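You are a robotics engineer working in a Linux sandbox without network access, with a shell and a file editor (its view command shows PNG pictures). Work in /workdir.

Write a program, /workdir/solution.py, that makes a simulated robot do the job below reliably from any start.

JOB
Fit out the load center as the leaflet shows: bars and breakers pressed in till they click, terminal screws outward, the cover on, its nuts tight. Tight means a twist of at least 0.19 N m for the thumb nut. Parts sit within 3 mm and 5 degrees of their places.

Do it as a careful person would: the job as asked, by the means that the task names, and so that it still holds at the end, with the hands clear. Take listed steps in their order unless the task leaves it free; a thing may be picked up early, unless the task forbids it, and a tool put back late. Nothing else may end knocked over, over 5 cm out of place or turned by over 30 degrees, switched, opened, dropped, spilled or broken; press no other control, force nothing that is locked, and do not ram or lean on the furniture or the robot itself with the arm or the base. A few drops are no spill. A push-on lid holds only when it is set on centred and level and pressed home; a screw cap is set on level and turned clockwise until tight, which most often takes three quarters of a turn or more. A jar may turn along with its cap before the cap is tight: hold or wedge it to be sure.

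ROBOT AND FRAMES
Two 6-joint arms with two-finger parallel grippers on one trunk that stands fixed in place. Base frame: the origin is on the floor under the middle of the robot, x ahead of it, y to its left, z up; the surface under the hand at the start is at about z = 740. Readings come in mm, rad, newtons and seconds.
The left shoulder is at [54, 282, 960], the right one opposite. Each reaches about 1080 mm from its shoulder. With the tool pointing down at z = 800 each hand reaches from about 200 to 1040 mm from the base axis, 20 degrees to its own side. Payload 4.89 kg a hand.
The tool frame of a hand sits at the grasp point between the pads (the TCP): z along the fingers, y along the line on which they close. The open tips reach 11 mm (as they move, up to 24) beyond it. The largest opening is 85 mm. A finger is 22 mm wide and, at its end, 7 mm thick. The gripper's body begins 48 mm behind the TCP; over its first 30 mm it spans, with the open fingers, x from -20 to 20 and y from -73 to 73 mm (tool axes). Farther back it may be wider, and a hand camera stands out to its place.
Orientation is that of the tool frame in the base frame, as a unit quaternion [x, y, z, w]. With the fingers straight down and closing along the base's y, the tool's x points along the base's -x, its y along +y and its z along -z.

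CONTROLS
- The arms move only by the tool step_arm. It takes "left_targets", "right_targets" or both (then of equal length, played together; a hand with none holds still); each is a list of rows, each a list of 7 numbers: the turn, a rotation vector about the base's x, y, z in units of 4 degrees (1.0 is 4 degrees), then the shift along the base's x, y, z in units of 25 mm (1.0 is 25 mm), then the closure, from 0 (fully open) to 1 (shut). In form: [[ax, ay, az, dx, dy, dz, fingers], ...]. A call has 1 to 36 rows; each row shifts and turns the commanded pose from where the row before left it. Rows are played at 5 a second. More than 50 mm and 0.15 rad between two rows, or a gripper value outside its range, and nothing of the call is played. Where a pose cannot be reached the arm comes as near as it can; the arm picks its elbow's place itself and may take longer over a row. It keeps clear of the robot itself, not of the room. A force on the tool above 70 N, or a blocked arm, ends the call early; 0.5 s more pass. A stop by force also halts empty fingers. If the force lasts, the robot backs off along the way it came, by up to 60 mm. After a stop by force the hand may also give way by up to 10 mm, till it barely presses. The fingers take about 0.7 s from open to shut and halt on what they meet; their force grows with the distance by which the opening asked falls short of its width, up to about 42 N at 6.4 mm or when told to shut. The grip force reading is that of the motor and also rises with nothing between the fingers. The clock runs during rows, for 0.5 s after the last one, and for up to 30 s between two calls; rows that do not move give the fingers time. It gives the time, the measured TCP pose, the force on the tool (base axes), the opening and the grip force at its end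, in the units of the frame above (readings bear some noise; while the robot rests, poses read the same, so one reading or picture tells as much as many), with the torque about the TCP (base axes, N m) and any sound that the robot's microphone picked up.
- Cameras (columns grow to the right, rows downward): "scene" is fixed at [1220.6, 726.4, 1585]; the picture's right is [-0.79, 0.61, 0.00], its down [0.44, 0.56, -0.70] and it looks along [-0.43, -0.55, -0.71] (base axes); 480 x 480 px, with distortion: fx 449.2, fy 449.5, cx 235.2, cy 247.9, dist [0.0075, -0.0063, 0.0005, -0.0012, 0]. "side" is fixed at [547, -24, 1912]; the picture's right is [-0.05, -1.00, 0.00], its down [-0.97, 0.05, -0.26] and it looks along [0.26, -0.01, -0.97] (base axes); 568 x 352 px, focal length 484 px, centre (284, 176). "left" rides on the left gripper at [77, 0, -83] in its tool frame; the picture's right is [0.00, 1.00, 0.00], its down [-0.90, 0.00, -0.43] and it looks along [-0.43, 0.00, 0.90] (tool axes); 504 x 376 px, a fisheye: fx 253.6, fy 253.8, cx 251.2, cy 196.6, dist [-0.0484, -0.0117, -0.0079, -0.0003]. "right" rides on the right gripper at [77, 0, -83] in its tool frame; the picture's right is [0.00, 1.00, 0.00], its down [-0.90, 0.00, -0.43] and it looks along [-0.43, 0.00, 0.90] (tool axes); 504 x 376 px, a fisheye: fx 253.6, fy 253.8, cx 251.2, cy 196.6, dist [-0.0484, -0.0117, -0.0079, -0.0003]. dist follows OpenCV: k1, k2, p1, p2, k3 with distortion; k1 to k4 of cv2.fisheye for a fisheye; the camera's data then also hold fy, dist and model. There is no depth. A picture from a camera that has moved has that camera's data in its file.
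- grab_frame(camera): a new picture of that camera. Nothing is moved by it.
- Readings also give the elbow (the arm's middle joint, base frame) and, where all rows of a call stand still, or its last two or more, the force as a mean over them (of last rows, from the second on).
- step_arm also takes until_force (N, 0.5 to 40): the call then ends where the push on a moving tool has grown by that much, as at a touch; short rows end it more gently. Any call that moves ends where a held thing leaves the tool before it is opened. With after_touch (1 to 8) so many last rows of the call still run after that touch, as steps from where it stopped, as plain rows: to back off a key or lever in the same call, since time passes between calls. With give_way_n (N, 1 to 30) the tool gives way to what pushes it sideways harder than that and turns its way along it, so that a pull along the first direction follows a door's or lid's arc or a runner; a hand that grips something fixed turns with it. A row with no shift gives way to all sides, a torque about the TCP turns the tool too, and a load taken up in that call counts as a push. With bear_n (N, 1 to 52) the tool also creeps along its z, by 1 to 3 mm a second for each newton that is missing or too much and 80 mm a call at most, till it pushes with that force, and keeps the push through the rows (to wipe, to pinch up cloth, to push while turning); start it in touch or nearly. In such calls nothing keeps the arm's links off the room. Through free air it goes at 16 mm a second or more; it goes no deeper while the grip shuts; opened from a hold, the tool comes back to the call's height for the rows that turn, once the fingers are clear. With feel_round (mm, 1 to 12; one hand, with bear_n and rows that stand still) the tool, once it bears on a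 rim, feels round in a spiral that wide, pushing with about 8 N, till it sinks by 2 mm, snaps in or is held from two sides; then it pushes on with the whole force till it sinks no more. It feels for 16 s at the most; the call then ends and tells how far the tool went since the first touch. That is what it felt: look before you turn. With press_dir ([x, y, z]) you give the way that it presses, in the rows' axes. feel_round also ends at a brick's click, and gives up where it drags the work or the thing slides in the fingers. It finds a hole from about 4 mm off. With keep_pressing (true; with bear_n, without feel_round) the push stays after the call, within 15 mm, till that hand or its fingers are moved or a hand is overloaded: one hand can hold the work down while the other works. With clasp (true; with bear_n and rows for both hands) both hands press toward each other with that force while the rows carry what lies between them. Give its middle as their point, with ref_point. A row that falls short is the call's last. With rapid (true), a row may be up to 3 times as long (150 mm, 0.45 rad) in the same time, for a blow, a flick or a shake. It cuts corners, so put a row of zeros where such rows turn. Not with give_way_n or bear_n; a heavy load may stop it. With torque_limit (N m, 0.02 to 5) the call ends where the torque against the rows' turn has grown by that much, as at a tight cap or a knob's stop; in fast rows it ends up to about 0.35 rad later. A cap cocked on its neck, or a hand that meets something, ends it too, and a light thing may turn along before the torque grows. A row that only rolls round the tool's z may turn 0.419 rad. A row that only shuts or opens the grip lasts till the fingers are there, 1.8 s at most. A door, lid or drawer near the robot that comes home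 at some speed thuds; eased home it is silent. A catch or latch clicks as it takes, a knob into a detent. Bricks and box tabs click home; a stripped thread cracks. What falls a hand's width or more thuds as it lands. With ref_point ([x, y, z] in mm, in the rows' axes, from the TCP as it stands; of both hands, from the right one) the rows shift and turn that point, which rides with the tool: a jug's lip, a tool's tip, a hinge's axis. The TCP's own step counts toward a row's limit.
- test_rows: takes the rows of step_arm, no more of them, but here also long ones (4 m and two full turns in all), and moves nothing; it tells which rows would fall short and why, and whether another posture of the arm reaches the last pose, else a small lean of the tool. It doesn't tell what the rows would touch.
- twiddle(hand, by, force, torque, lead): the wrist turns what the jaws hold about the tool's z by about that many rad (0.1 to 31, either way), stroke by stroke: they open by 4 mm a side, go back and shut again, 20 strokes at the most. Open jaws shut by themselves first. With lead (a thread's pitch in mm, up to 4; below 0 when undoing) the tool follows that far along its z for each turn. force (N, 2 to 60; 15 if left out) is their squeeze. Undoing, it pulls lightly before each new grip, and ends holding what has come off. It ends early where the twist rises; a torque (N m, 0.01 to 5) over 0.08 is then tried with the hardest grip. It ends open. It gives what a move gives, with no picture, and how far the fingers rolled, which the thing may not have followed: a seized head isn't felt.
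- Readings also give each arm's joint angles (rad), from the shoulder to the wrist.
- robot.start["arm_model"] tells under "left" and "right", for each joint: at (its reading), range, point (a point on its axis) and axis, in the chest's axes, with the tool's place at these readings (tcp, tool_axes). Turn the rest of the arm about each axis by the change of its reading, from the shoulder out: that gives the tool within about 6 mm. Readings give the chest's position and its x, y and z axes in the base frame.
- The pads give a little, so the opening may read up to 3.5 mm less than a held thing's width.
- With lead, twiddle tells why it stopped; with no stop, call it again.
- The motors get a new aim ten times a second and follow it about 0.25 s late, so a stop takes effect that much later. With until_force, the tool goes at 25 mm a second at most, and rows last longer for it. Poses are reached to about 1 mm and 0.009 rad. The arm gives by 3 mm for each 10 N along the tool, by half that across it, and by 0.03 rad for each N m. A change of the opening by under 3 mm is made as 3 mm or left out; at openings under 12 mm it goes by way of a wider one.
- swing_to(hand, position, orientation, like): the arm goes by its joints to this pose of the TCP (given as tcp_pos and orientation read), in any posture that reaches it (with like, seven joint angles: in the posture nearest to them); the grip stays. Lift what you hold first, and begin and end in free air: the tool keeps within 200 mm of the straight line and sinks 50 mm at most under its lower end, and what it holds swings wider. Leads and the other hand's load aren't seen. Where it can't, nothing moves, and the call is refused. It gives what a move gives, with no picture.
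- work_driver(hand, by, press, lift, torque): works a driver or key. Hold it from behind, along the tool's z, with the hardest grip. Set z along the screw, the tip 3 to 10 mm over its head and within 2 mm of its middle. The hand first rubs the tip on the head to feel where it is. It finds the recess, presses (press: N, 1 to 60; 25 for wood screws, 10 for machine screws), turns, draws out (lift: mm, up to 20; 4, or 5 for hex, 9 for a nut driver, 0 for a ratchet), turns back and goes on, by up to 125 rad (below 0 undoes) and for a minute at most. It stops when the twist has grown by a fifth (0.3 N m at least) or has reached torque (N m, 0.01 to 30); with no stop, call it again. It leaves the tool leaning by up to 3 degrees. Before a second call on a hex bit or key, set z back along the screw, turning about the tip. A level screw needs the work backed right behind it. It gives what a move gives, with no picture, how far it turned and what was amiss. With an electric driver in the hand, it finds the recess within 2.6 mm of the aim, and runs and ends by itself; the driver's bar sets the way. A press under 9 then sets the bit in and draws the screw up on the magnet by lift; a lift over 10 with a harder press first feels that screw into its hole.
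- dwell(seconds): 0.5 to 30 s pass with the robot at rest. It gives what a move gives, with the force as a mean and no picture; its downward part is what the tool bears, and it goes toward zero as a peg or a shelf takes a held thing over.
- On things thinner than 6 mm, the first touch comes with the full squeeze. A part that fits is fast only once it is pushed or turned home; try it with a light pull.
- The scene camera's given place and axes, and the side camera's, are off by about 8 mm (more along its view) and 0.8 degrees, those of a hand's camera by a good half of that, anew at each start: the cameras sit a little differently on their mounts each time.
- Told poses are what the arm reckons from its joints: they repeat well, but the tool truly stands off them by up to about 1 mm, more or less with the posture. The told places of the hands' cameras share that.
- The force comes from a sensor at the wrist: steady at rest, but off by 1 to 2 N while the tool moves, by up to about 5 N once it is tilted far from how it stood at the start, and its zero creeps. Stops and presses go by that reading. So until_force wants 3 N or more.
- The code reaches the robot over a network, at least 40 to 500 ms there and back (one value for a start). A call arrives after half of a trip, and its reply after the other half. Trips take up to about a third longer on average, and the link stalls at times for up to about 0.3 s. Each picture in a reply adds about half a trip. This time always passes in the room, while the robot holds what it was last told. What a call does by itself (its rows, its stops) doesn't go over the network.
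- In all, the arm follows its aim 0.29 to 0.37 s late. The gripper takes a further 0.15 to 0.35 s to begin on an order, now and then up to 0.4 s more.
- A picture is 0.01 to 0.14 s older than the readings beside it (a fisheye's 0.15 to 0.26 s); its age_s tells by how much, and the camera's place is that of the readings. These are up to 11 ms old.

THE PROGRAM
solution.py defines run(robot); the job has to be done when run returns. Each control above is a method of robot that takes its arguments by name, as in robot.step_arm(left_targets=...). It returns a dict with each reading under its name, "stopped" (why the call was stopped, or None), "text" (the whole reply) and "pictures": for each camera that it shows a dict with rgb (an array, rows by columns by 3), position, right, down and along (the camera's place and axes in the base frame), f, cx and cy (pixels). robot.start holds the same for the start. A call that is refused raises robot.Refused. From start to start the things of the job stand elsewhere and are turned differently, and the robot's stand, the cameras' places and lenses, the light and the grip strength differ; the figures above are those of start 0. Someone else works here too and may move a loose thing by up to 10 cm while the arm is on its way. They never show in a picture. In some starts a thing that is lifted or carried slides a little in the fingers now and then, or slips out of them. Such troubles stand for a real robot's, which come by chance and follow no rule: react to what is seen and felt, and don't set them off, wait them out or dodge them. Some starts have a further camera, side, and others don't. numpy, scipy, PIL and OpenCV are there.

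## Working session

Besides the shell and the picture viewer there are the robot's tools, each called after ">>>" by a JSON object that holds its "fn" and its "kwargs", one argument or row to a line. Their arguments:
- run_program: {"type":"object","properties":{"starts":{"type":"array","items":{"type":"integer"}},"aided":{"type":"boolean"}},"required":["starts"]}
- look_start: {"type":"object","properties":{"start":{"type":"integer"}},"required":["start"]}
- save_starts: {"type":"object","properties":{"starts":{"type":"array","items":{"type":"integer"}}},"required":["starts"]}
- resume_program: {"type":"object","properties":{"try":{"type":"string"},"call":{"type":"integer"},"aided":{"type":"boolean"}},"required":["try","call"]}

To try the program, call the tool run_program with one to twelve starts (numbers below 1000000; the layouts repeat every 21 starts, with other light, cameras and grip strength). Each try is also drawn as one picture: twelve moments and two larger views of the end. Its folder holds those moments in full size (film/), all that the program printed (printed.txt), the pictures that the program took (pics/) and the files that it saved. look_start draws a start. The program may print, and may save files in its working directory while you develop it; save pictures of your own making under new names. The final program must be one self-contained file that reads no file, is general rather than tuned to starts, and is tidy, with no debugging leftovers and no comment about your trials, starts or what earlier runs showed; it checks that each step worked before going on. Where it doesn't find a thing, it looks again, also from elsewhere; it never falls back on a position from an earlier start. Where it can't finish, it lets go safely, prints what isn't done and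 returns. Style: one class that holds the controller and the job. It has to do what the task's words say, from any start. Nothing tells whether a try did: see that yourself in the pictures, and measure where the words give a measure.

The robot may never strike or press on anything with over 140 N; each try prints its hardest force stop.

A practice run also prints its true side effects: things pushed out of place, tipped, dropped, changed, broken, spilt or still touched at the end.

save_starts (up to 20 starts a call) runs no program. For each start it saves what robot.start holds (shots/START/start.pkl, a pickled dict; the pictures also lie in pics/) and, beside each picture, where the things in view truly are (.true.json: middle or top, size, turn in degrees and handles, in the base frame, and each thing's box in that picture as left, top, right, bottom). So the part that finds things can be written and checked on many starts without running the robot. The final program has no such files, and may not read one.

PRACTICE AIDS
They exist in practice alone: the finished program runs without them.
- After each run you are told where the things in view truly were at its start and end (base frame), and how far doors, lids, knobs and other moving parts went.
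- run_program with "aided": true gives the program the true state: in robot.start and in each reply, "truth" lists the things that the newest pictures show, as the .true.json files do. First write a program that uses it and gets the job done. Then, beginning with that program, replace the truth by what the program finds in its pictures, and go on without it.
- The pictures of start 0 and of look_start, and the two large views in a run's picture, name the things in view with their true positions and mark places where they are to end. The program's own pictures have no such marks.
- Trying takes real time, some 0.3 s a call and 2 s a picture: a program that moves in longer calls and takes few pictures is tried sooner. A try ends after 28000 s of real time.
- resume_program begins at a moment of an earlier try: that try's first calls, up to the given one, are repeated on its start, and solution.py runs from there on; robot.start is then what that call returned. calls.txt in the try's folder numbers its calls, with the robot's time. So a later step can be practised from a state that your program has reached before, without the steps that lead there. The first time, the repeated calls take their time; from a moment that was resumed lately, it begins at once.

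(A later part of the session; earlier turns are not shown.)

```bash
cd /workdir && ls && wc -l src/*.py && cat mk.sh
```

```text
__pycache__
base.py
ca.sh
core.py
ex1.py
fitbox.py
fitparts.py
lg.sh
mk.sh
models.py
pics
runs
shots
solution.py
src
src_v1
src_v2
src_v3
src_v4
start0
tmp
tools.py
vis.py
vw.py
  553 src/a_helpers.py
  887 src/b_job.py
   72 src/c_dev.py
 1512 total
#!/bin/bash
# mk.sh [extra.py]  -> development build ; mk.sh final -> clean build
cd /workdir
cat src/a_helpers.py src/b_job.py > core.py
if [ "$1" = final ]; then cp core.py solution.py; else cat core.py $1 src/c_dev.py > solution.py; fi
python3 -m py_compile solution.py
```

```bash
cd /workdir && cat src/a_helpers.py
```

```text
"""Fit out a load center with two arms and the cameras on their hands.

Lengths are in mm and angles in degrees. Poses are 4 x 4 matrices. Each thing is described by a few
coloured blocks, which serve to find it in a picture, to measure its pose and to keep clear of it.
"""
from functools import cache
from itertools import islice, product
from types import SimpleNamespace

import cv2
import numpy as np
from scipy.spatial.transform import Rotation


# ---------------------------------------------------------------------------------------- poses

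def frame(xyz=(0, 0, 0), rotation=np.eye(3)):
    pose = np.eye(4)
    pose[:3, :3], pose[:3, 3] = rotation, xyz
    return pose


def nudge(x=0., y=0., z=0., rx=0., ry=0., rz=0.):
    """The pose made of a shift and a rotation vector."""
    return frame((x, y, z), Rotation.from_rotvec([rx, ry, rz], degrees=True).as_matrix())


def unnudge(pose):
    return np.r_[pose[:3, 3], Rotation.from_matrix(pose[:3, :3]).as_rotvec(degrees=True)]


def inv(pose):
    return np.linalg.inv(pose)


def move(pose, points):
    return np.asarray(points, float) @ pose[:3, :3].T + pose[:3, 3]


def raised(pose, by):
    return frame((0, 0, by)) @ pose


def at_height(pose, z):
    return raised(pose, z - pose[2, 3])


def bearing(vector):
    return np.degrees(np.arctan2(vector[1], vector[0]))


def along(angle):
    return np.array([np.cos(np.radians(angle)), np.sin(np.radians(angle))])


def wrap(angle):
    return (angle + 180) % 360 - 180


def tool_pose(xyz, yaw=0., lean=(0., 0.)):
    """Fingers down and turned by yaw, then leaned so that they point toward +x and +y."""
    return nudge(*xyz, lean[1], -lean[0]) @ nudge(rz=yaw) @ nudge(ry=180)


def tool_angles(pose):
    """The yaw and lean from which tool_pose makes this orientation."""
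    z = pose[:3, 2]
    lean = along(bearing(z)) * np.degrees(np.arccos(np.clip(-z[2], -1, 1)))
    return bearing((nudge(rx=-lean[1], ry=lean[0]) @ pose)[:2, 0] * -1), lean


# --------------------------------------------------------------------------------------- shapes

TAN = np.array([190., 160., 118.])
BLACK, CHARCOAL, SLATE = (45, 42, 38), (56, 52, 48), (76, 70, 65)
GREY, STEEL, WHITE = (190, 186, 180), (200, 196, 190), (240, 238, 232)
BLUE, YELLOW, RED, GREEN = (95, 145, 225), (228, 205, 55), (235, 50, 42), (55, 170, 72)
COPPER, BRASS, BORE = (205, 110, 58), (195, 142, 42), (70, 45, 12)


def block(x, y, z, colour, edges=True, disc=False):
    """A cuboid, or an upright cylinder, by its spans; a single number spans both ways."""
    spans = np.array([sorted(s) if np.ndim(s) else (-s, s) for s in (x, y, z)], float)
    return [*spans[:, 0], *spans[:, 1], *colour, edges, disc]


def peg(x, y, radius, z, colour, edges=True):
    return block((x - radius, x + radius), (y - radius, y + radius), z, colour, edges, disc=True)


def corners(row):
    ring = along(np.arange(0, 360, 30)).T if row[10] else np.array([(1, 1), (1, -1), (-1, -1), (-1, 1)])
    flat = (row[:2] + row[3:5] + ring * (row[3:5] - row[:2])) / 2
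    return np.vstack([np.insert(flat, 2, z, 1) for z in row[[2, 5]]])


def surface(blocks, gap):
    """Patches on the outside of the blocks, about gap apart."""
    patches = []
    for row in blocks:
        middle, half = (row[:3] + row[3:6]) / 2, (row[3:6] - row[:3]) / 2
        counts = np.ceil(2 * half / gap)
        for axis in range(3):
            ticks = [(-1., 1.) if k == axis else (np.arange(count) * 2 + 1) / count - 1 for k, count in enumerate(counts)]
            share = np.stack(np.meshgrid(*ticks), -1).reshape(-1, 3)
            normal = share * np.eye(3)[axis]
            if row[10]:
                share[:, :2] *= (np.abs(share[:, :2]).max(1) / (np.hypot(*share[:, :2].T) + 1e-9))[:, None]
                normal = normal if axis == 2 else share * [1, 1, 0]
            area = np.prod(np.delete(2 * half / counts, axis))
            patches.append(np.c_[middle + half * share, normal, np.tile([area, *row[6:9]], (len(share), 1))])
    patches = np.vstack(patches)
    scaled = np.abs((patches[:, None, :3] + .05 * patches[:, None, 3:6]) * 2 - blocks[:, :3] - blocks[:, 3:6])
    scaled /= blocks[:, 3:6] - blocks[:, :3]
    buried = (scaled.max(-1) < 1) & (np.linalg.norm(scaled[..., :2], axis=-1) * blocks[:, 10] < 1)
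    patches = patches[~buried.any(1)]
    colours, paint = np.unique(patches[:, 7:], axis=0, return_inverse=True)
    return SimpleNamespace(points=patches[:, :3], normals=patches[:, 3:6], areas=patches[:, 6],
                           colours=colours, paint=paint.ravel())


def kind(name, family, blocks, keys, grain, turn_step, symmetry=1):
    """keys: the blocks by which it is searched for, on a grid of grain mm and turn_step degrees."""
    blocks = np.array(blocks, float)
    half, skin = blocks[:, 3:6].max(0) / [1, 1, 2], surface(blocks, 2 * grain + 1)
    main = (np.bincount(skin.paint, skin.areas) > .15 * skin.areas.sum()) | (skin.colours == blocks[0, 6:9]).all(1)
    return SimpleNamespace(name=name, family=family, blocks=blocks, keys=keys, grain=grain, turn_step=turn_step,
                           symmetry=symmetry, half=half, middle=half * [0, 0, 1], skin=skin, main_paints=np.flatnonzero(main),
                           corners=np.vstack([corners(row) for row in blocks]))


def breaker(name, colour, poles):
    """The terminal screws lie toward +x."""
    half = 12.5 + (poles - 1) * PITCH / 2
    blocks = [block(22, half, (45, 57), colour), block(38, half, (0, 45), CHARCOAL),
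              block((1.6, 8.6), half - 7.5, (57, 65.5), BLACK)]
    blocks += [peg(30, (k - (poles - 1) / 2) * PITCH, 4.5, (45, 46), STEEL, edges=False) for k in range(poles)]
    return kind(name, 'breaker', blocks, [0], 2., 10)


def bar(name, colour, foot):
    blocks = [block(50, 6, (8, 20), colour), block(50, 6, (0, 8), foot)]
    for x in np.linspace(-43, 43, 8):
        blocks += [peg(x, 0, 3.3, (20, 21.2), STEEL), block((x - 1.8, x + 1.8), 6.1, (12.2, 15.8), CHARCOAL, edges=False)]
    return kind(name, 'bar', blocks, [0], 2., 6, symmetry=2)


def cover():
    """The label lies toward -y."""
    sheet = (0, 2.6)
    blocks = [block(34.7, (-155, -95.5), (2.6, 2.7), YELLOW), block(5.6, 50, (27, 35.5), CHARCOAL, edges=False),
              block(17.5, 80, sheet, GREY), block(64.8, (-170, -80), sheet, GREY),
              block(64.8, (80, 95), sheet, GREY), block(64.8, (149, 170), sheet, GREY)]
    for s in (1, -1):
        blocks += [block((s * 64.8, s * 115), 170, sheet, GREY), block((s * 24, s * 64.8), (95, 149), sheet, GREY)]
    return kind('cover', 'cover', blocks, [0, 1, 6, 8], 4., 3)


def box():
    """The holders of the bars lie toward -y, the socket of the main breaker toward +y."""
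    blocks = [block(85.4, 82.7, (3, 13.4), SLATE), block(54.8, (-117.1, -94.9), (3, 34.4), WHITE),
              block(54.8, (-153.4, -131.2), (3, 34.4), GREEN), block(43.6, (90.7, 153.6), (3, 17.4), CHARCOAL),
              block(113, 168, (0, 3), GREY, edges=False), block(2.8, 80, (13.4, 27), BLACK, edges=False)]
    for s in (1, -1):
        blocks += [block((s * 113, s * 115), 170, (0, RIM), GREY), block(115, (s * 168, s * 170), (0, RIM), GREY),
                   block((s * 3, s * 24.4), 78.5, (13.4, 13.7), COPPER),
                   block((s * 80.2, s * 85.4), 83.1, (13.4, 19.4), STEEL)]
        blocks += [block((s * 81.7, s * 115), (t * 136.7, t * 170), (RIM - 8, RIM), GREY) for t in (1, -1)]
    blocks += [peg(x, y, 3, (RIM, 78.5), STEEL, edges=False) for x, y in STUDS]
    return kind('box', 'box', blocks, [0, 1, 2, 3], 4., 3)


def tip(opening):
    """How far the fingertips reach beyond the tool's centre point."""
    return np.sqrt(57.5 ** 2 - (opening / 2 - 5.7) ** 2) - 33


def gripper(opening):
    """The hand as its camera sees it; only the pads have exact edges."""
    y, z = opening / 2 + .35, tip(opening) - .2
    blocks = [block(20, 40, (-90, -48), BLACK, edges=False), block(37, 37, (-200, -82), BLACK, edges=False)]
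    for s in (1, -1):
        blocks += [block(10.6, (s * y, s * (y + 6.5)), (z - 37.5, z), CHARCOAL),
                   block(9, (s * (y + 6.5), s * (y + 14)), (z - 38, z - 5), CHARCOAL, edges=False),
                   block(15, (s * (y + 1), s * (y + 32)), (z - 62, z - 36), CHARCOAL, edges=False),
                   block(20, (s * (y + 1), s * 73), (-90, z - 55), CHARCOAL, edges=False)]
    return np.array(blocks, float)


PITCH = 26.2
RIM = 61.1
STUDS = (-97, 152), (97, -152), (97, 152), (-97, -152)
BOX, COVER = box(), cover()
NUT = kind('thumb nut', 'nut', [peg(0, 0, 13, (4.5, 14), BRASS), peg(0, 0, 3.2, (-.1, 14.1), BORE),
                                peg(0, 0, 9.2, (0, 4.5), BRASS)], [0, 1], 1., 360)
NEUTRAL, GROUND = bar('neutral bar', STEEL, WHITE), bar('ground bar', COPPER, GREEN)
MAIN, DOUBLE = breaker('main breaker', GREEN, 2), breaker('red breaker', RED, 2)
B15, B20, TANDEM = (breaker(name + ' breaker', colour, 1)
                    for name, colour in (('blue', BLUE), ('yellow', YELLOW), ('white', WHITE)))
MOUNT = frame((77, 0, -82.5), Rotation.from_euler('zyx', [90, -25.5, 0], degrees=True).as_matrix())


def cast(blocks, origin, rays):
    """Where rays first hit the blocks: the distance, the block, and the axis of the face."""
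    rays = np.where(np.abs(rays) < 1e-9, 1e-9, rays)[:, None, :]
    a, b = (blocks[:, :3] - origin) / rays, (blocks[:, 3:6] - origin) / rays
    enter, leave = np.minimum(a, b), np.maximum(a, b)
    for k in np.flatnonzero(blocks[:, 10]):
        offset, flat = origin[:2] - (blocks[k, :2] + blocks[k, 3:5]) / 2, rays[:, 0, :2]
        square = (flat ** 2).sum(1)
        middle = -flat @ offset / square
        chord = middle ** 2 + ((blocks[k, 3] - blocks[k, 0]) ** 2 / 4 - offset @ offset) / square
        chord = np.sign(chord) * np.sqrt(np.abs(chord))
        enter[:, k, :2], leave[:, k, :2] = (middle - chord)[:, None], (middle + chord)[:, None]
    distance = enter.max(-1)
    distance = np.where((distance <= leave.min(-1)) & (distance > 0), distance, np.inf)
    ray, hit = np.arange(len(distance)), distance.argmin(1)
    return distance[ray, hit], hit, enter[ray, hit].argmax(-1)


def render(blocks, origin, rays, up):
    """The colours that the rays meet, lit from above, and how far away."""
    distance, hit, axis = cast(blocks, origin, rays)
    return blocks[hit, 6:9] * (.62 + .38 * up[axis, None] ** 2), distance


def outline(blocks, gap):
    """Points along the edges of the blocks, with the edges' directions."""
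    points, directions = [], []
    for row in blocks[blocks[:, 9] > 0]:
        low, size = row[:3], row[3:6] - row[:3]
        if row[10]:
            ring = along(np.arange(0, 360, 15)).T
            for z in (0, 1):
                points.append(low + size * np.c_[(ring + 1) / 2, np.full(len(ring), z)])
                directions.append(np.c_[-ring[:, 1], ring[:, 0], np.zeros(len(ring))])
            continue
        for axis in np.flatnonzero(size >= 5):
            count = max(1, int((size[axis] - 3) / gap))
            share = (1.5 + (np.arange(count) + .5) / count * (size[axis] - 3)) / size[axis]
            for corner in ((0, 0), (0, 1), (1, 0), (1, 1)):
                points.append(low + size * np.insert(np.tile(np.array(corner, float), (count, 1)), axis, share, 1))
                directions.append(np.tile(np.eye(3)[axis], (count, 1)))
    return np.vstack(points), np.vstack(directions)


# ------------------------------------------------------------------------------------- pictures

def bend(view, angle):
    return np.polyval([*view.k[::-1], 1], angle ** 2)


def to_pixels(view, points):
    """Fisheye projection of points given in the camera's axes."""
    radius = np.maximum(np.hypot(points[..., 0], points[..., 1]), 1e-9)
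    angle = np.minimum(np.arctan2(radius, points[..., 2]), 1.3)
    return view.c + view.f * points[..., :2] * (angle * bend(view, angle) / radius)[..., None]


def to_rays(view, pixels):
    flat = (pixels - view.c) / view.f
    angle = radius = np.maximum(np.linalg.norm(flat, axis=-1), 1e-9)
    for _ in range(8):
        angle = np.minimum(radius / bend(view, angle), 1.3)
    return np.concatenate([flat * (np.sin(angle) / radius)[..., None], np.cos(angle)[..., None]], -1)


def sample(image, pixels):
    pixels = np.ascontiguousarray(pixels, np.float32)
    if pixels.ndim == 2:
        return sample(image, pixels[None])[0] if len(pixels) else np.zeros((0, *image.shape[2:]))
    return cv2.remap(image, pixels, None, cv2.INTER_LINEAR)


def balance(rgb):
    """Even out brightness and colour cast by the look of the table."""
    rgb = rgb.astype(np.float32)
    r, g, b = np.moveaxis(rgb, -1, 0)
    table = (r > 100) & (r < 250) & (g > .72 * r) & (g < .95 * r) & (b > .55 * g) & (b < .86 * g)
    return rgb * (TAN / np.median(rgb[table], 0)).astype(np.float32) if table.mean() > .02 else rgb


def free_pixels(view, camera=None, opening=0.):
    """The pixels that the lens covers and, if the camera's pose in the tool is given, no finger hides."""
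    height, width = view.rgb.shape[:2]
    grid = np.stack(np.meshgrid(np.arange(1., width + 2, 3), np.arange(1., height + 2, 3)), -1)
    hidden = np.linalg.norm(grid - view.c, axis=-1) > 240
    if camera is not None:
        rays = to_rays(view, grid.reshape(-1, 2)) @ camera[:3, :3].T
        hidden |= np.isfinite(cast(gripper(opening), camera[:3, 3], rays)[0]).reshape(hidden.shape)
    hidden = cv2.dilate(hidden.astype(np.uint8), np.ones((3, 3), np.uint8))
    free = np.kron(1 - hidden, np.ones((3, 3)))[:height, :width].astype(np.float32)
    free[:4] = free[-4:] = free[:, :4] = free[:, -4:] = 0
    return free


def unhidden(view, pixels, distance):
    """Which points, given by their pixels and distances, are hidden neither by the fingers nor by known things."""
    return (sample(view.free, pixels) > .99) & (distance < sample(view.behind, pixels)[..., 3] + 4)


def tone(rgb):
    """Colours on a scale on which hue counts for much and shading for little."""
    rgb = np.log(np.asarray(rgb, np.float32) + 40)
    return rgb - .72 * rgb.mean(-1, keepdims=True)


def likeness(rgb, colour):
    """How much pixels look like a colour, from 0 to 1."""
    spread = .12 + .5 * np.linalg.norm(tone(colour) - tone(TAN), axis=-1)
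    return np.exp(-(np.linalg.norm(tone(rgb) - tone(colour), axis=-1) / np.minimum(spread, .42)) ** 2)


def sheens(colour):
    """The colours that a surface shows where it mirrors a lamp."""
    rest = 1 - np.asarray(colour) / 255
    if tuple(colour) in (COPPER, BRASS):
        return [255 - 255 * rest ** power for power in (1.7, 2.6, 4.5)]
    return [255 - 255 * rest * share for share in ((.8, .6) if np.ptp(colour) > 60 else (.9,))]


def find_edges(view, blocks, pose, reach, gap):
    """Match the visible edges of blocks, at a pose in the camera's axes, to edges within reach pixels."""
    points, directions = outline(blocks, gap)
    origin = inv(pose)[:3, 3]
    distance = np.linalg.norm(points - origin, axis=1)
    pixels = to_pixels(view, move(pose, points))
    seen = unhidden(view, pixels, distance)
    seen[seen] = cast(blocks, origin, ((points - origin) / distance[:, None])[seen])[0] > distance[seen] - .3
    points, directions, distance, pixels = points[seen], directions[seen], distance[seen], pixels[seen]
    tangent = to_pixels(view, move(pose, points + directions)) - pixels
    length = np.linalg.norm(tangent, axis=1) + 1e-9
    tangent /= length[:, None]
    normal = tangent[:, ::-1] * [1, -1]
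    side = []
    for s in (-2.2, -.15, .15, 2.2):
        colour, depth = render(blocks, origin, to_rays(view, pixels + s * normal) @ pose[:3, :3], (view.pose @ pose)[2, :3])
        side.append(np.where(np.isfinite(depth)[:, None], colour, sample(view.behind, pixels + 2.2 * np.sign(s) * normal)[:, :3]))
    contrast = np.linalg.norm(side[2] - side[1], axis=1)
    clutter = np.linalg.norm(side[0] - side[1], axis=1) + np.linalg.norm(side[2] - side[3], axis=1)
    clean = (contrast > 40) & (clutter < .3 * contrast) & (length * distance > .35 * view.f[0])
    points, pixels, tangent, normal = points[clean], pixels[clean], tangent[clean], normal[clean]
    if not len(points):
        return SimpleNamespace(points=points, pixels=pixels, normal=normal, weight=np.zeros(0))
    shifts = np.arange(-reach - 1.5, reach + 1.6, .5)
    line = pixels[:, None] + shifts[:, None] * normal[:, None]
    profile = sum(sample(view.rgb, line + s * tangent[:, None]) for s in (-1, 0, 1)) / 3
    change, expected = tone(profile[:, 4:]) - tone(profile[:, :-4]), (tone(side[2]) - tone(side[1]))[clean, None]
    agreement = (change * expected).sum(-1) / (np.linalg.norm(change, axis=-1) * np.linalg.norm(expected, axis=-1) + 1e-9)
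    slope = np.linalg.norm(profile[:, 4:] - profile[:, :-4], axis=-1) / 2 * np.clip(.5 + agreement, 0, 1)
    before, here, after, shifts = slope[:, :-2], slope[:, 1:-1], slope[:, 2:], shifts[3:-3]
    peak = (here >= before) & (here > after)
    best = np.arange(len(points)), np.where(peak, here * np.exp(-.5 * (shifts / reach) ** 2), -1e9).argmax(1)
    curve = np.minimum(before[best] - 2 * here[best] + after[best], -1e-6)
    shift = shifts[best[1]] + .25 * np.clip((before[best] - after[best]) / curve, -1, 1)
    return SimpleNamespace(points=points, pixels=pixels + shift[:, None] * normal, normal=normal,
                           weight=np.clip((here[best] - 6) / 20, 0, 1) * peak[best])


def fit_edges(sights, poses_of, start, spread, reaches, gap=3.):
    """Fit parameters to the edges in several (view, blocks); poses_of gives the blocks' poses in each camera.

    spread is how far from zero each parameter is expected to lie. Also returns the share of matched edges.
    """
    values, prior = np.array(start, float), np.diag(1 / np.array(spread, float) ** 2)
    for reach in reaches:
        found = [find_edges(view, blocks, pose, reach, gap) for (view, blocks), pose in zip(sights, poses_of(values))]
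        strength = np.concatenate([edges.weight for edges in found])

        def misses(trial):
            return np.concatenate([((to_pixels(view, move(pose, e.points)) - e.pixels) * e.normal).sum(1)
                                   for (view, _), pose, e in zip(sights, poses_of(trial), found)])
        for _ in range(3):
            miss = misses(values)
            slopes = np.stack([(misses(values + 1e-3 * unit) - miss) / 1e-3 for unit in np.eye(len(values))], 1)
            weight = strength / (1 + (2 * miss / reach) ** 2) ** 2
            values -= np.linalg.solve(slopes.T @ (slopes * weight[:, None]) + prior,
                                      slopes.T @ (miss * weight) + prior @ values)
    tolerance = 1.5 if len(sights) == 1 else 2.
    return values, (strength > .2) @ np.clip(1.1 - .35 * (1.4 * misses(values) / tolerance) ** 2, 0, 1) / (len(strength) + 3)


def resemblance(view, shape, pose):
    """How well the view shows a thing at a pose, from 0 to 1, and which share of its top is in sight."""
    skin = shape.skin
    top = skin.normals @ pose[2, :3] > .55
    points, paint, pose = skin.points[top], skin.paint[top], inv(view.pose) @ pose
    origin, pixels = inv(pose)[:3, 3], to_pixels(view, move(pose, points))
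    free = unhidden(view, pixels, np.linalg.norm(points - origin, axis=1))
    seen = free & (cast(shape.blocks, origin, points - origin)[0] > .999)
    scores = [np.max([likeness(sample(view.rgb, pixels[seen & (paint == k)]), look) for look in [colour, *sheens(colour)[:2]]], 0).mean()
              for k, colour in enumerate(skin.colours) if (seen & (paint == k)).sum() > 2]
    return np.mean(scores or [0.]), free.mean()


def search(view, shape, ground, middle, radius):
    """Poses at which the key colours of a thing stand out in the view, best first."""
    ticks = np.arange(-radius - shape.half.max(), radius + shape.half.max(), shape.grain)
    grid = np.stack(np.meshgrid(middle[0] + ticks, middle[1] + ticks, indexing='ij'), -1)
    margin = max(3 * shape.grain, 4)
    size = int((np.hypot(*np.abs(shape.blocks[shape.keys][:, :5]).max(0)[[3, 4]]) + margin) / shape.grain) + 1
    window = np.stack(np.meshgrid(*[np.arange(-size, size + 1) * shape.grain] * 2, indexing='ij'), -1)
    turns = np.arange(0, 180 if len(shape.keys) == 1 else 360, shape.turn_step)
    scores = np.zeros((len(turns), len(ticks), len(ticks)), np.float32)
    for row in shape.blocks[shape.keys]:
        pixels = to_pixels(view, move(inv(view.pose), np.insert(grid, 2, ground + row[5], -1)))
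        paint = likeness(sample(view.rgb, pixels), row[6:9]) * sample(view.free, pixels)
        for score, turn in zip(scores, turns):
            offset = window @ nudge(rz=turn)[:2, :2] - (row[:2] + row[3:5]) / 2
            half = (row[3:5] - row[:2]) / 2
            beyond = np.linalg.norm(offset, axis=-1) - half[0] if row[10] else (np.abs(offset) - half).max(-1)
            inside, around = beyond <= 0, (beyond > 0) & (beyond <= margin)
            kernel = (inside / inside.sum() - around / around.sum()) / len(shape.keys)
            score += cv2.filter2D(paint.astype(np.float32), -1, kernel, borderType=cv2.BORDER_CONSTANT)
    best = scores.max(0)
    peaks = (best == cv2.dilate(best, np.ones((size, size), np.uint8))) & (best > .15)
    peaks &= np.linalg.norm(grid - middle[:2], axis=-1) < radius
    return [(best[i, j], nudge(*grid[i, j], ground, rz=turns[scores[:, i, j].argmax()]))
            for i, j in sorted(zip(*np.nonzero(peaks)), key=lambda peak: -best[peak])]


def refine(views, shape, pose, leeway=6., free=(0, 1, 5)):
    """A pose fitted to edges within leeway mm, and the share of them that were found.

    free picks the shifts and turns that may change; as a rule the thing only slides over the table.
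    """
    middle = frame(move(pose, shape.middle))

    def placed(v):
        return middle @ nudge(*v @ np.eye(6)[list(free)]) @ inv(middle) @ pose
    nearest = min(np.linalg.norm(move(pose, 2 * shape.middle) - view.pose[:3, 3]) / view.f[0] for view in views)
    values, matched = fit_edges([(view, shape.blocks) for view in views], lambda v: [inv(view.pose) @ placed(v) for view in views],
                                np.zeros(len(free)), [8] * len(free), np.geomspace(max(5, leeway / nearest), 2, 4),
                                min(3, shape.half[1] / 3))
    return placed(values), matched


def altered(record, **changes):
    return SimpleNamespace(**{**vars(record), **changes})


def without_glare(view, shape):
    """The view with the glare that brass and copper can throw put back to their colour."""
    red, green, blue = np.moveaxis(view.raw.astype(int), -1, 0)
    if shape is NUT:
        glare, colour = cv2.dilate(np.uint8(green > 240), np.ones((2, 2), np.uint8)) > 0, BRASS
    elif shape is GROUND:
        glare, colour = (red > 240) & (red > blue + 70) & (red > green + 15), COPPER
    else:
        return view
    return altered(view, rgb=np.where(glare[..., None], np.float32(colour), view.rgb))


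def centre(part):
    return move(part.pose, part.shape.middle)


def on_table(points):
    return (points[..., 0] > 440) & (points[..., 0] < 1150) & (np.abs(points[..., 1]) < 740)


def with_backdrop(view, parts, ground, memories=()):
    """The view with the colours and distances that it would show if only the known parts stood on the table.

    The colours come from remembered views that saw the same points, else from the blocks.
    """
    height, width = view.free.shape
    grid = np.stack(np.meshgrid(np.arange(.5, width, 2), np.arange(.5, height, 2)), -1)
    rays, origin = to_rays(view, grid) @ view.pose[:3, :3].T, view.pose[:3, 3]
    known = np.float32(np.dstack([np.broadcast_to(TAN, rays.shape), (origin[2] - ground) / np.maximum(-rays[..., 2], .1)]))
    for part in parts:
        near = np.linalg.norm(np.cross(rays, centre(part) - origin), axis=-1) < np.linalg.norm(part.shape.half)
        drawn = np.c_[render(part.shape.blocks, move(inv(part.pose), origin), rays[near] @ part.pose[:3, :3], part.pose[2, :3])]
        known[near] = np.where(drawn[:, 3:] < known[near][:, 3:], drawn, known[near])
    points, seen, least = origin + rays * known[..., 3:], tone(sample(view.rgb, grid)), np.inf
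    for old in memories:
        local = np.float32(move(inv(old.pose), points))
        pixels = to_pixels(old, local)
        colour, gap = sample(old.rgb, pixels), sample(old.behind, pixels)[..., 3] - np.linalg.norm(local, axis=-1)
        miss = np.where((sample(old.free, pixels) > .99) & (np.abs(gap) < 6), np.linalg.norm(tone(colour) - seen, axis=-1), np.inf)
        known[miss < least, :3], least = colour[miss < least], np.minimum(least, miss)
    known[~on_table(points), :3] = sample(view.rgb, grid)[~on_table(points)]
    return altered(view, behind=cv2.resize(known, (width, height), interpolation=cv2.INTER_NEAREST))


def evidence(view, shape):
    """For each colour of a shape, how much better it explains each pixel than the backdrop does, from -1 to 1."""
    seen = tone(view.rgb)

    def distance(colour, shades, others=()):
        looks = [*(colour * shade for shade in shades), *others]
        return np.min([np.linalg.norm(seen - tone(look), axis=-1) for look in looks], 0).clip(.06, .6)
    rival = np.minimum(distance(view.behind[..., :3], (.6, .8, 1.05)), .4)
    layers = [np.clip((rival - distance(colour, (TAN / 340, .25, .55, .8, 1.1), sheens(colour))) / .12, -1, 1)
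              for colour in shape.skin.colours]
    return np.stack([cv2.GaussianBlur(layer * view.free, (0, 0), 1) for layer in layers])


def support(view, layers, points, paint):
    """The evidence for points of given colours, and the rays from the camera to them."""
    rays = np.float32(points - view.pose[:3, 3])
    pixels = np.int32(to_pixels(view, rays @ np.float32(view.pose[:3, :3])) + .5)
    column, row = np.clip(pixels[..., 0], 0, layers.shape[2] - 1), np.clip(pixels[..., 1], 0, layers.shape[1] - 1)
    distance = np.linalg.norm(rays, axis=-1)
    return layers[paint, row, column] * (distance < view.behind[row, column, 3] + 5), rays / distance[..., None]


def clues(sights, shape, middle, radius):
    """(point, paint) round a spot on the table at which several (view, evidence) show a main colour, best first."""
    ticks, found = np.arange(-radius, radius, 4.), []
    grid = middle + np.stack(np.meshgrid(ticks, ticks, (6, 13, 22, 32, 42, 52, 64, 78, 92, 106), indexing='ij'), -1)
    for paint in shape.main_paints:
        votes = np.sort([support(view, layers, grid, paint)[0] for view, layers in sights], 0)
        scores = cv2.GaussianBlur(votes[-2] + np.maximum(votes, -.4).sum(0) / 3, (0, 0), 1)
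        best = scores.max(-1) * on_table(grid[:, :, 0])
        peaks = (best == cv2.dilate(best, np.ones((17, 17), np.uint8))) & (best > .2)
        peaks = sorted(zip(*np.nonzero(peaks)), key=lambda peak: -best[peak])
        found += [(rank / 2 - best[i, j], grid[i, j, scores[i, j].argmax()], paint) for rank, (i, j) in enumerate(peaks)]
    return [clue[1:] for clue in sorted(found, key=lambda clue: clue[0])]


def agreement(sights, shape, turns, places, count, floor):
    """How much of the evidence a thing explains at each of many poses, by about count patches of its skin.

    Patches that would lie under the map of heights called floor count against it.
    """
    skin, total = shape.skin, 0
    some = slice(None, None, len(skin.areas) // count + 1)
    points = np.float32(skin.points[some] @ turns.swapaxes(1, 2) + places[:, None])
    normals = np.float32(skin.normals[some] @ turns.swapaxes(1, 2))
    for view, layers in sights:
        value, rays = support(view, layers, points, skin.paint[some])
        total += value * np.maximum(-(normals * rays).sum(-1), 0) * 4 / len(sights)
    return (total - 2 * (points[..., 2] < under(floor, points) - 3)) @ skin.areas[some] / skin.areas[some].sum()


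def rummage(sights, shape, clue, paint, ground, floor):
    """A few poses, however tipped, that best explain the evidence round a clue."""
    random, keyed = np.random.default_rng(0), shape.skin.points[shape.skin.paint == paint] - shape.middle
    turns = Rotation.random(6000, random_state=0).as_matrix()
    turns = turns[turns[:, 2, 2] > .5] if shape is COVER else turns
    spots = clue - (turns @ random.choice(keyed, len(turns))[..., None])[..., 0]
    for step, kept in enumerate((120, 120, 80, 80, 50, 50, 30, 30, 20, 20, 12, 12, 8, 8, 4)):
        brood, spread = min(1 + 9 * step, 12), .84 ** step
        noise = random.normal(size=(len(spots), brood, 6)) * (np.arange(brood) > 0)[:, None] * spread
        swing = Rotation.from_rotvec(noise[..., 3:].reshape(-1, 3) * 12 / shape.half.max()).as_matrix()
        turns, spots = swing @ np.repeat(turns, brood, 0), (spots[:, None] + 7 * noise[..., :3]).reshape(-1, 3)
        spots[:, 2] = np.maximum(spots[:, 2], ground - (turns[:, 2] @ (shape.corners - shape.middle).T).min(1))
        scores = agreement(sights, shape, turns, spots - turns @ shape.middle, 120 if step < 4 else 400, floor)
        best = scores.reshape(-1, brood).argmax(1) + np.arange(0, len(scores), brood)
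        best = best[np.argsort(-scores[best])[:kept]]
        turns, spots = turns[best], spots[best]
    return [frame(spot - turn @ shape.middle, turn) for turn, spot in zip(turns, spots)]
```

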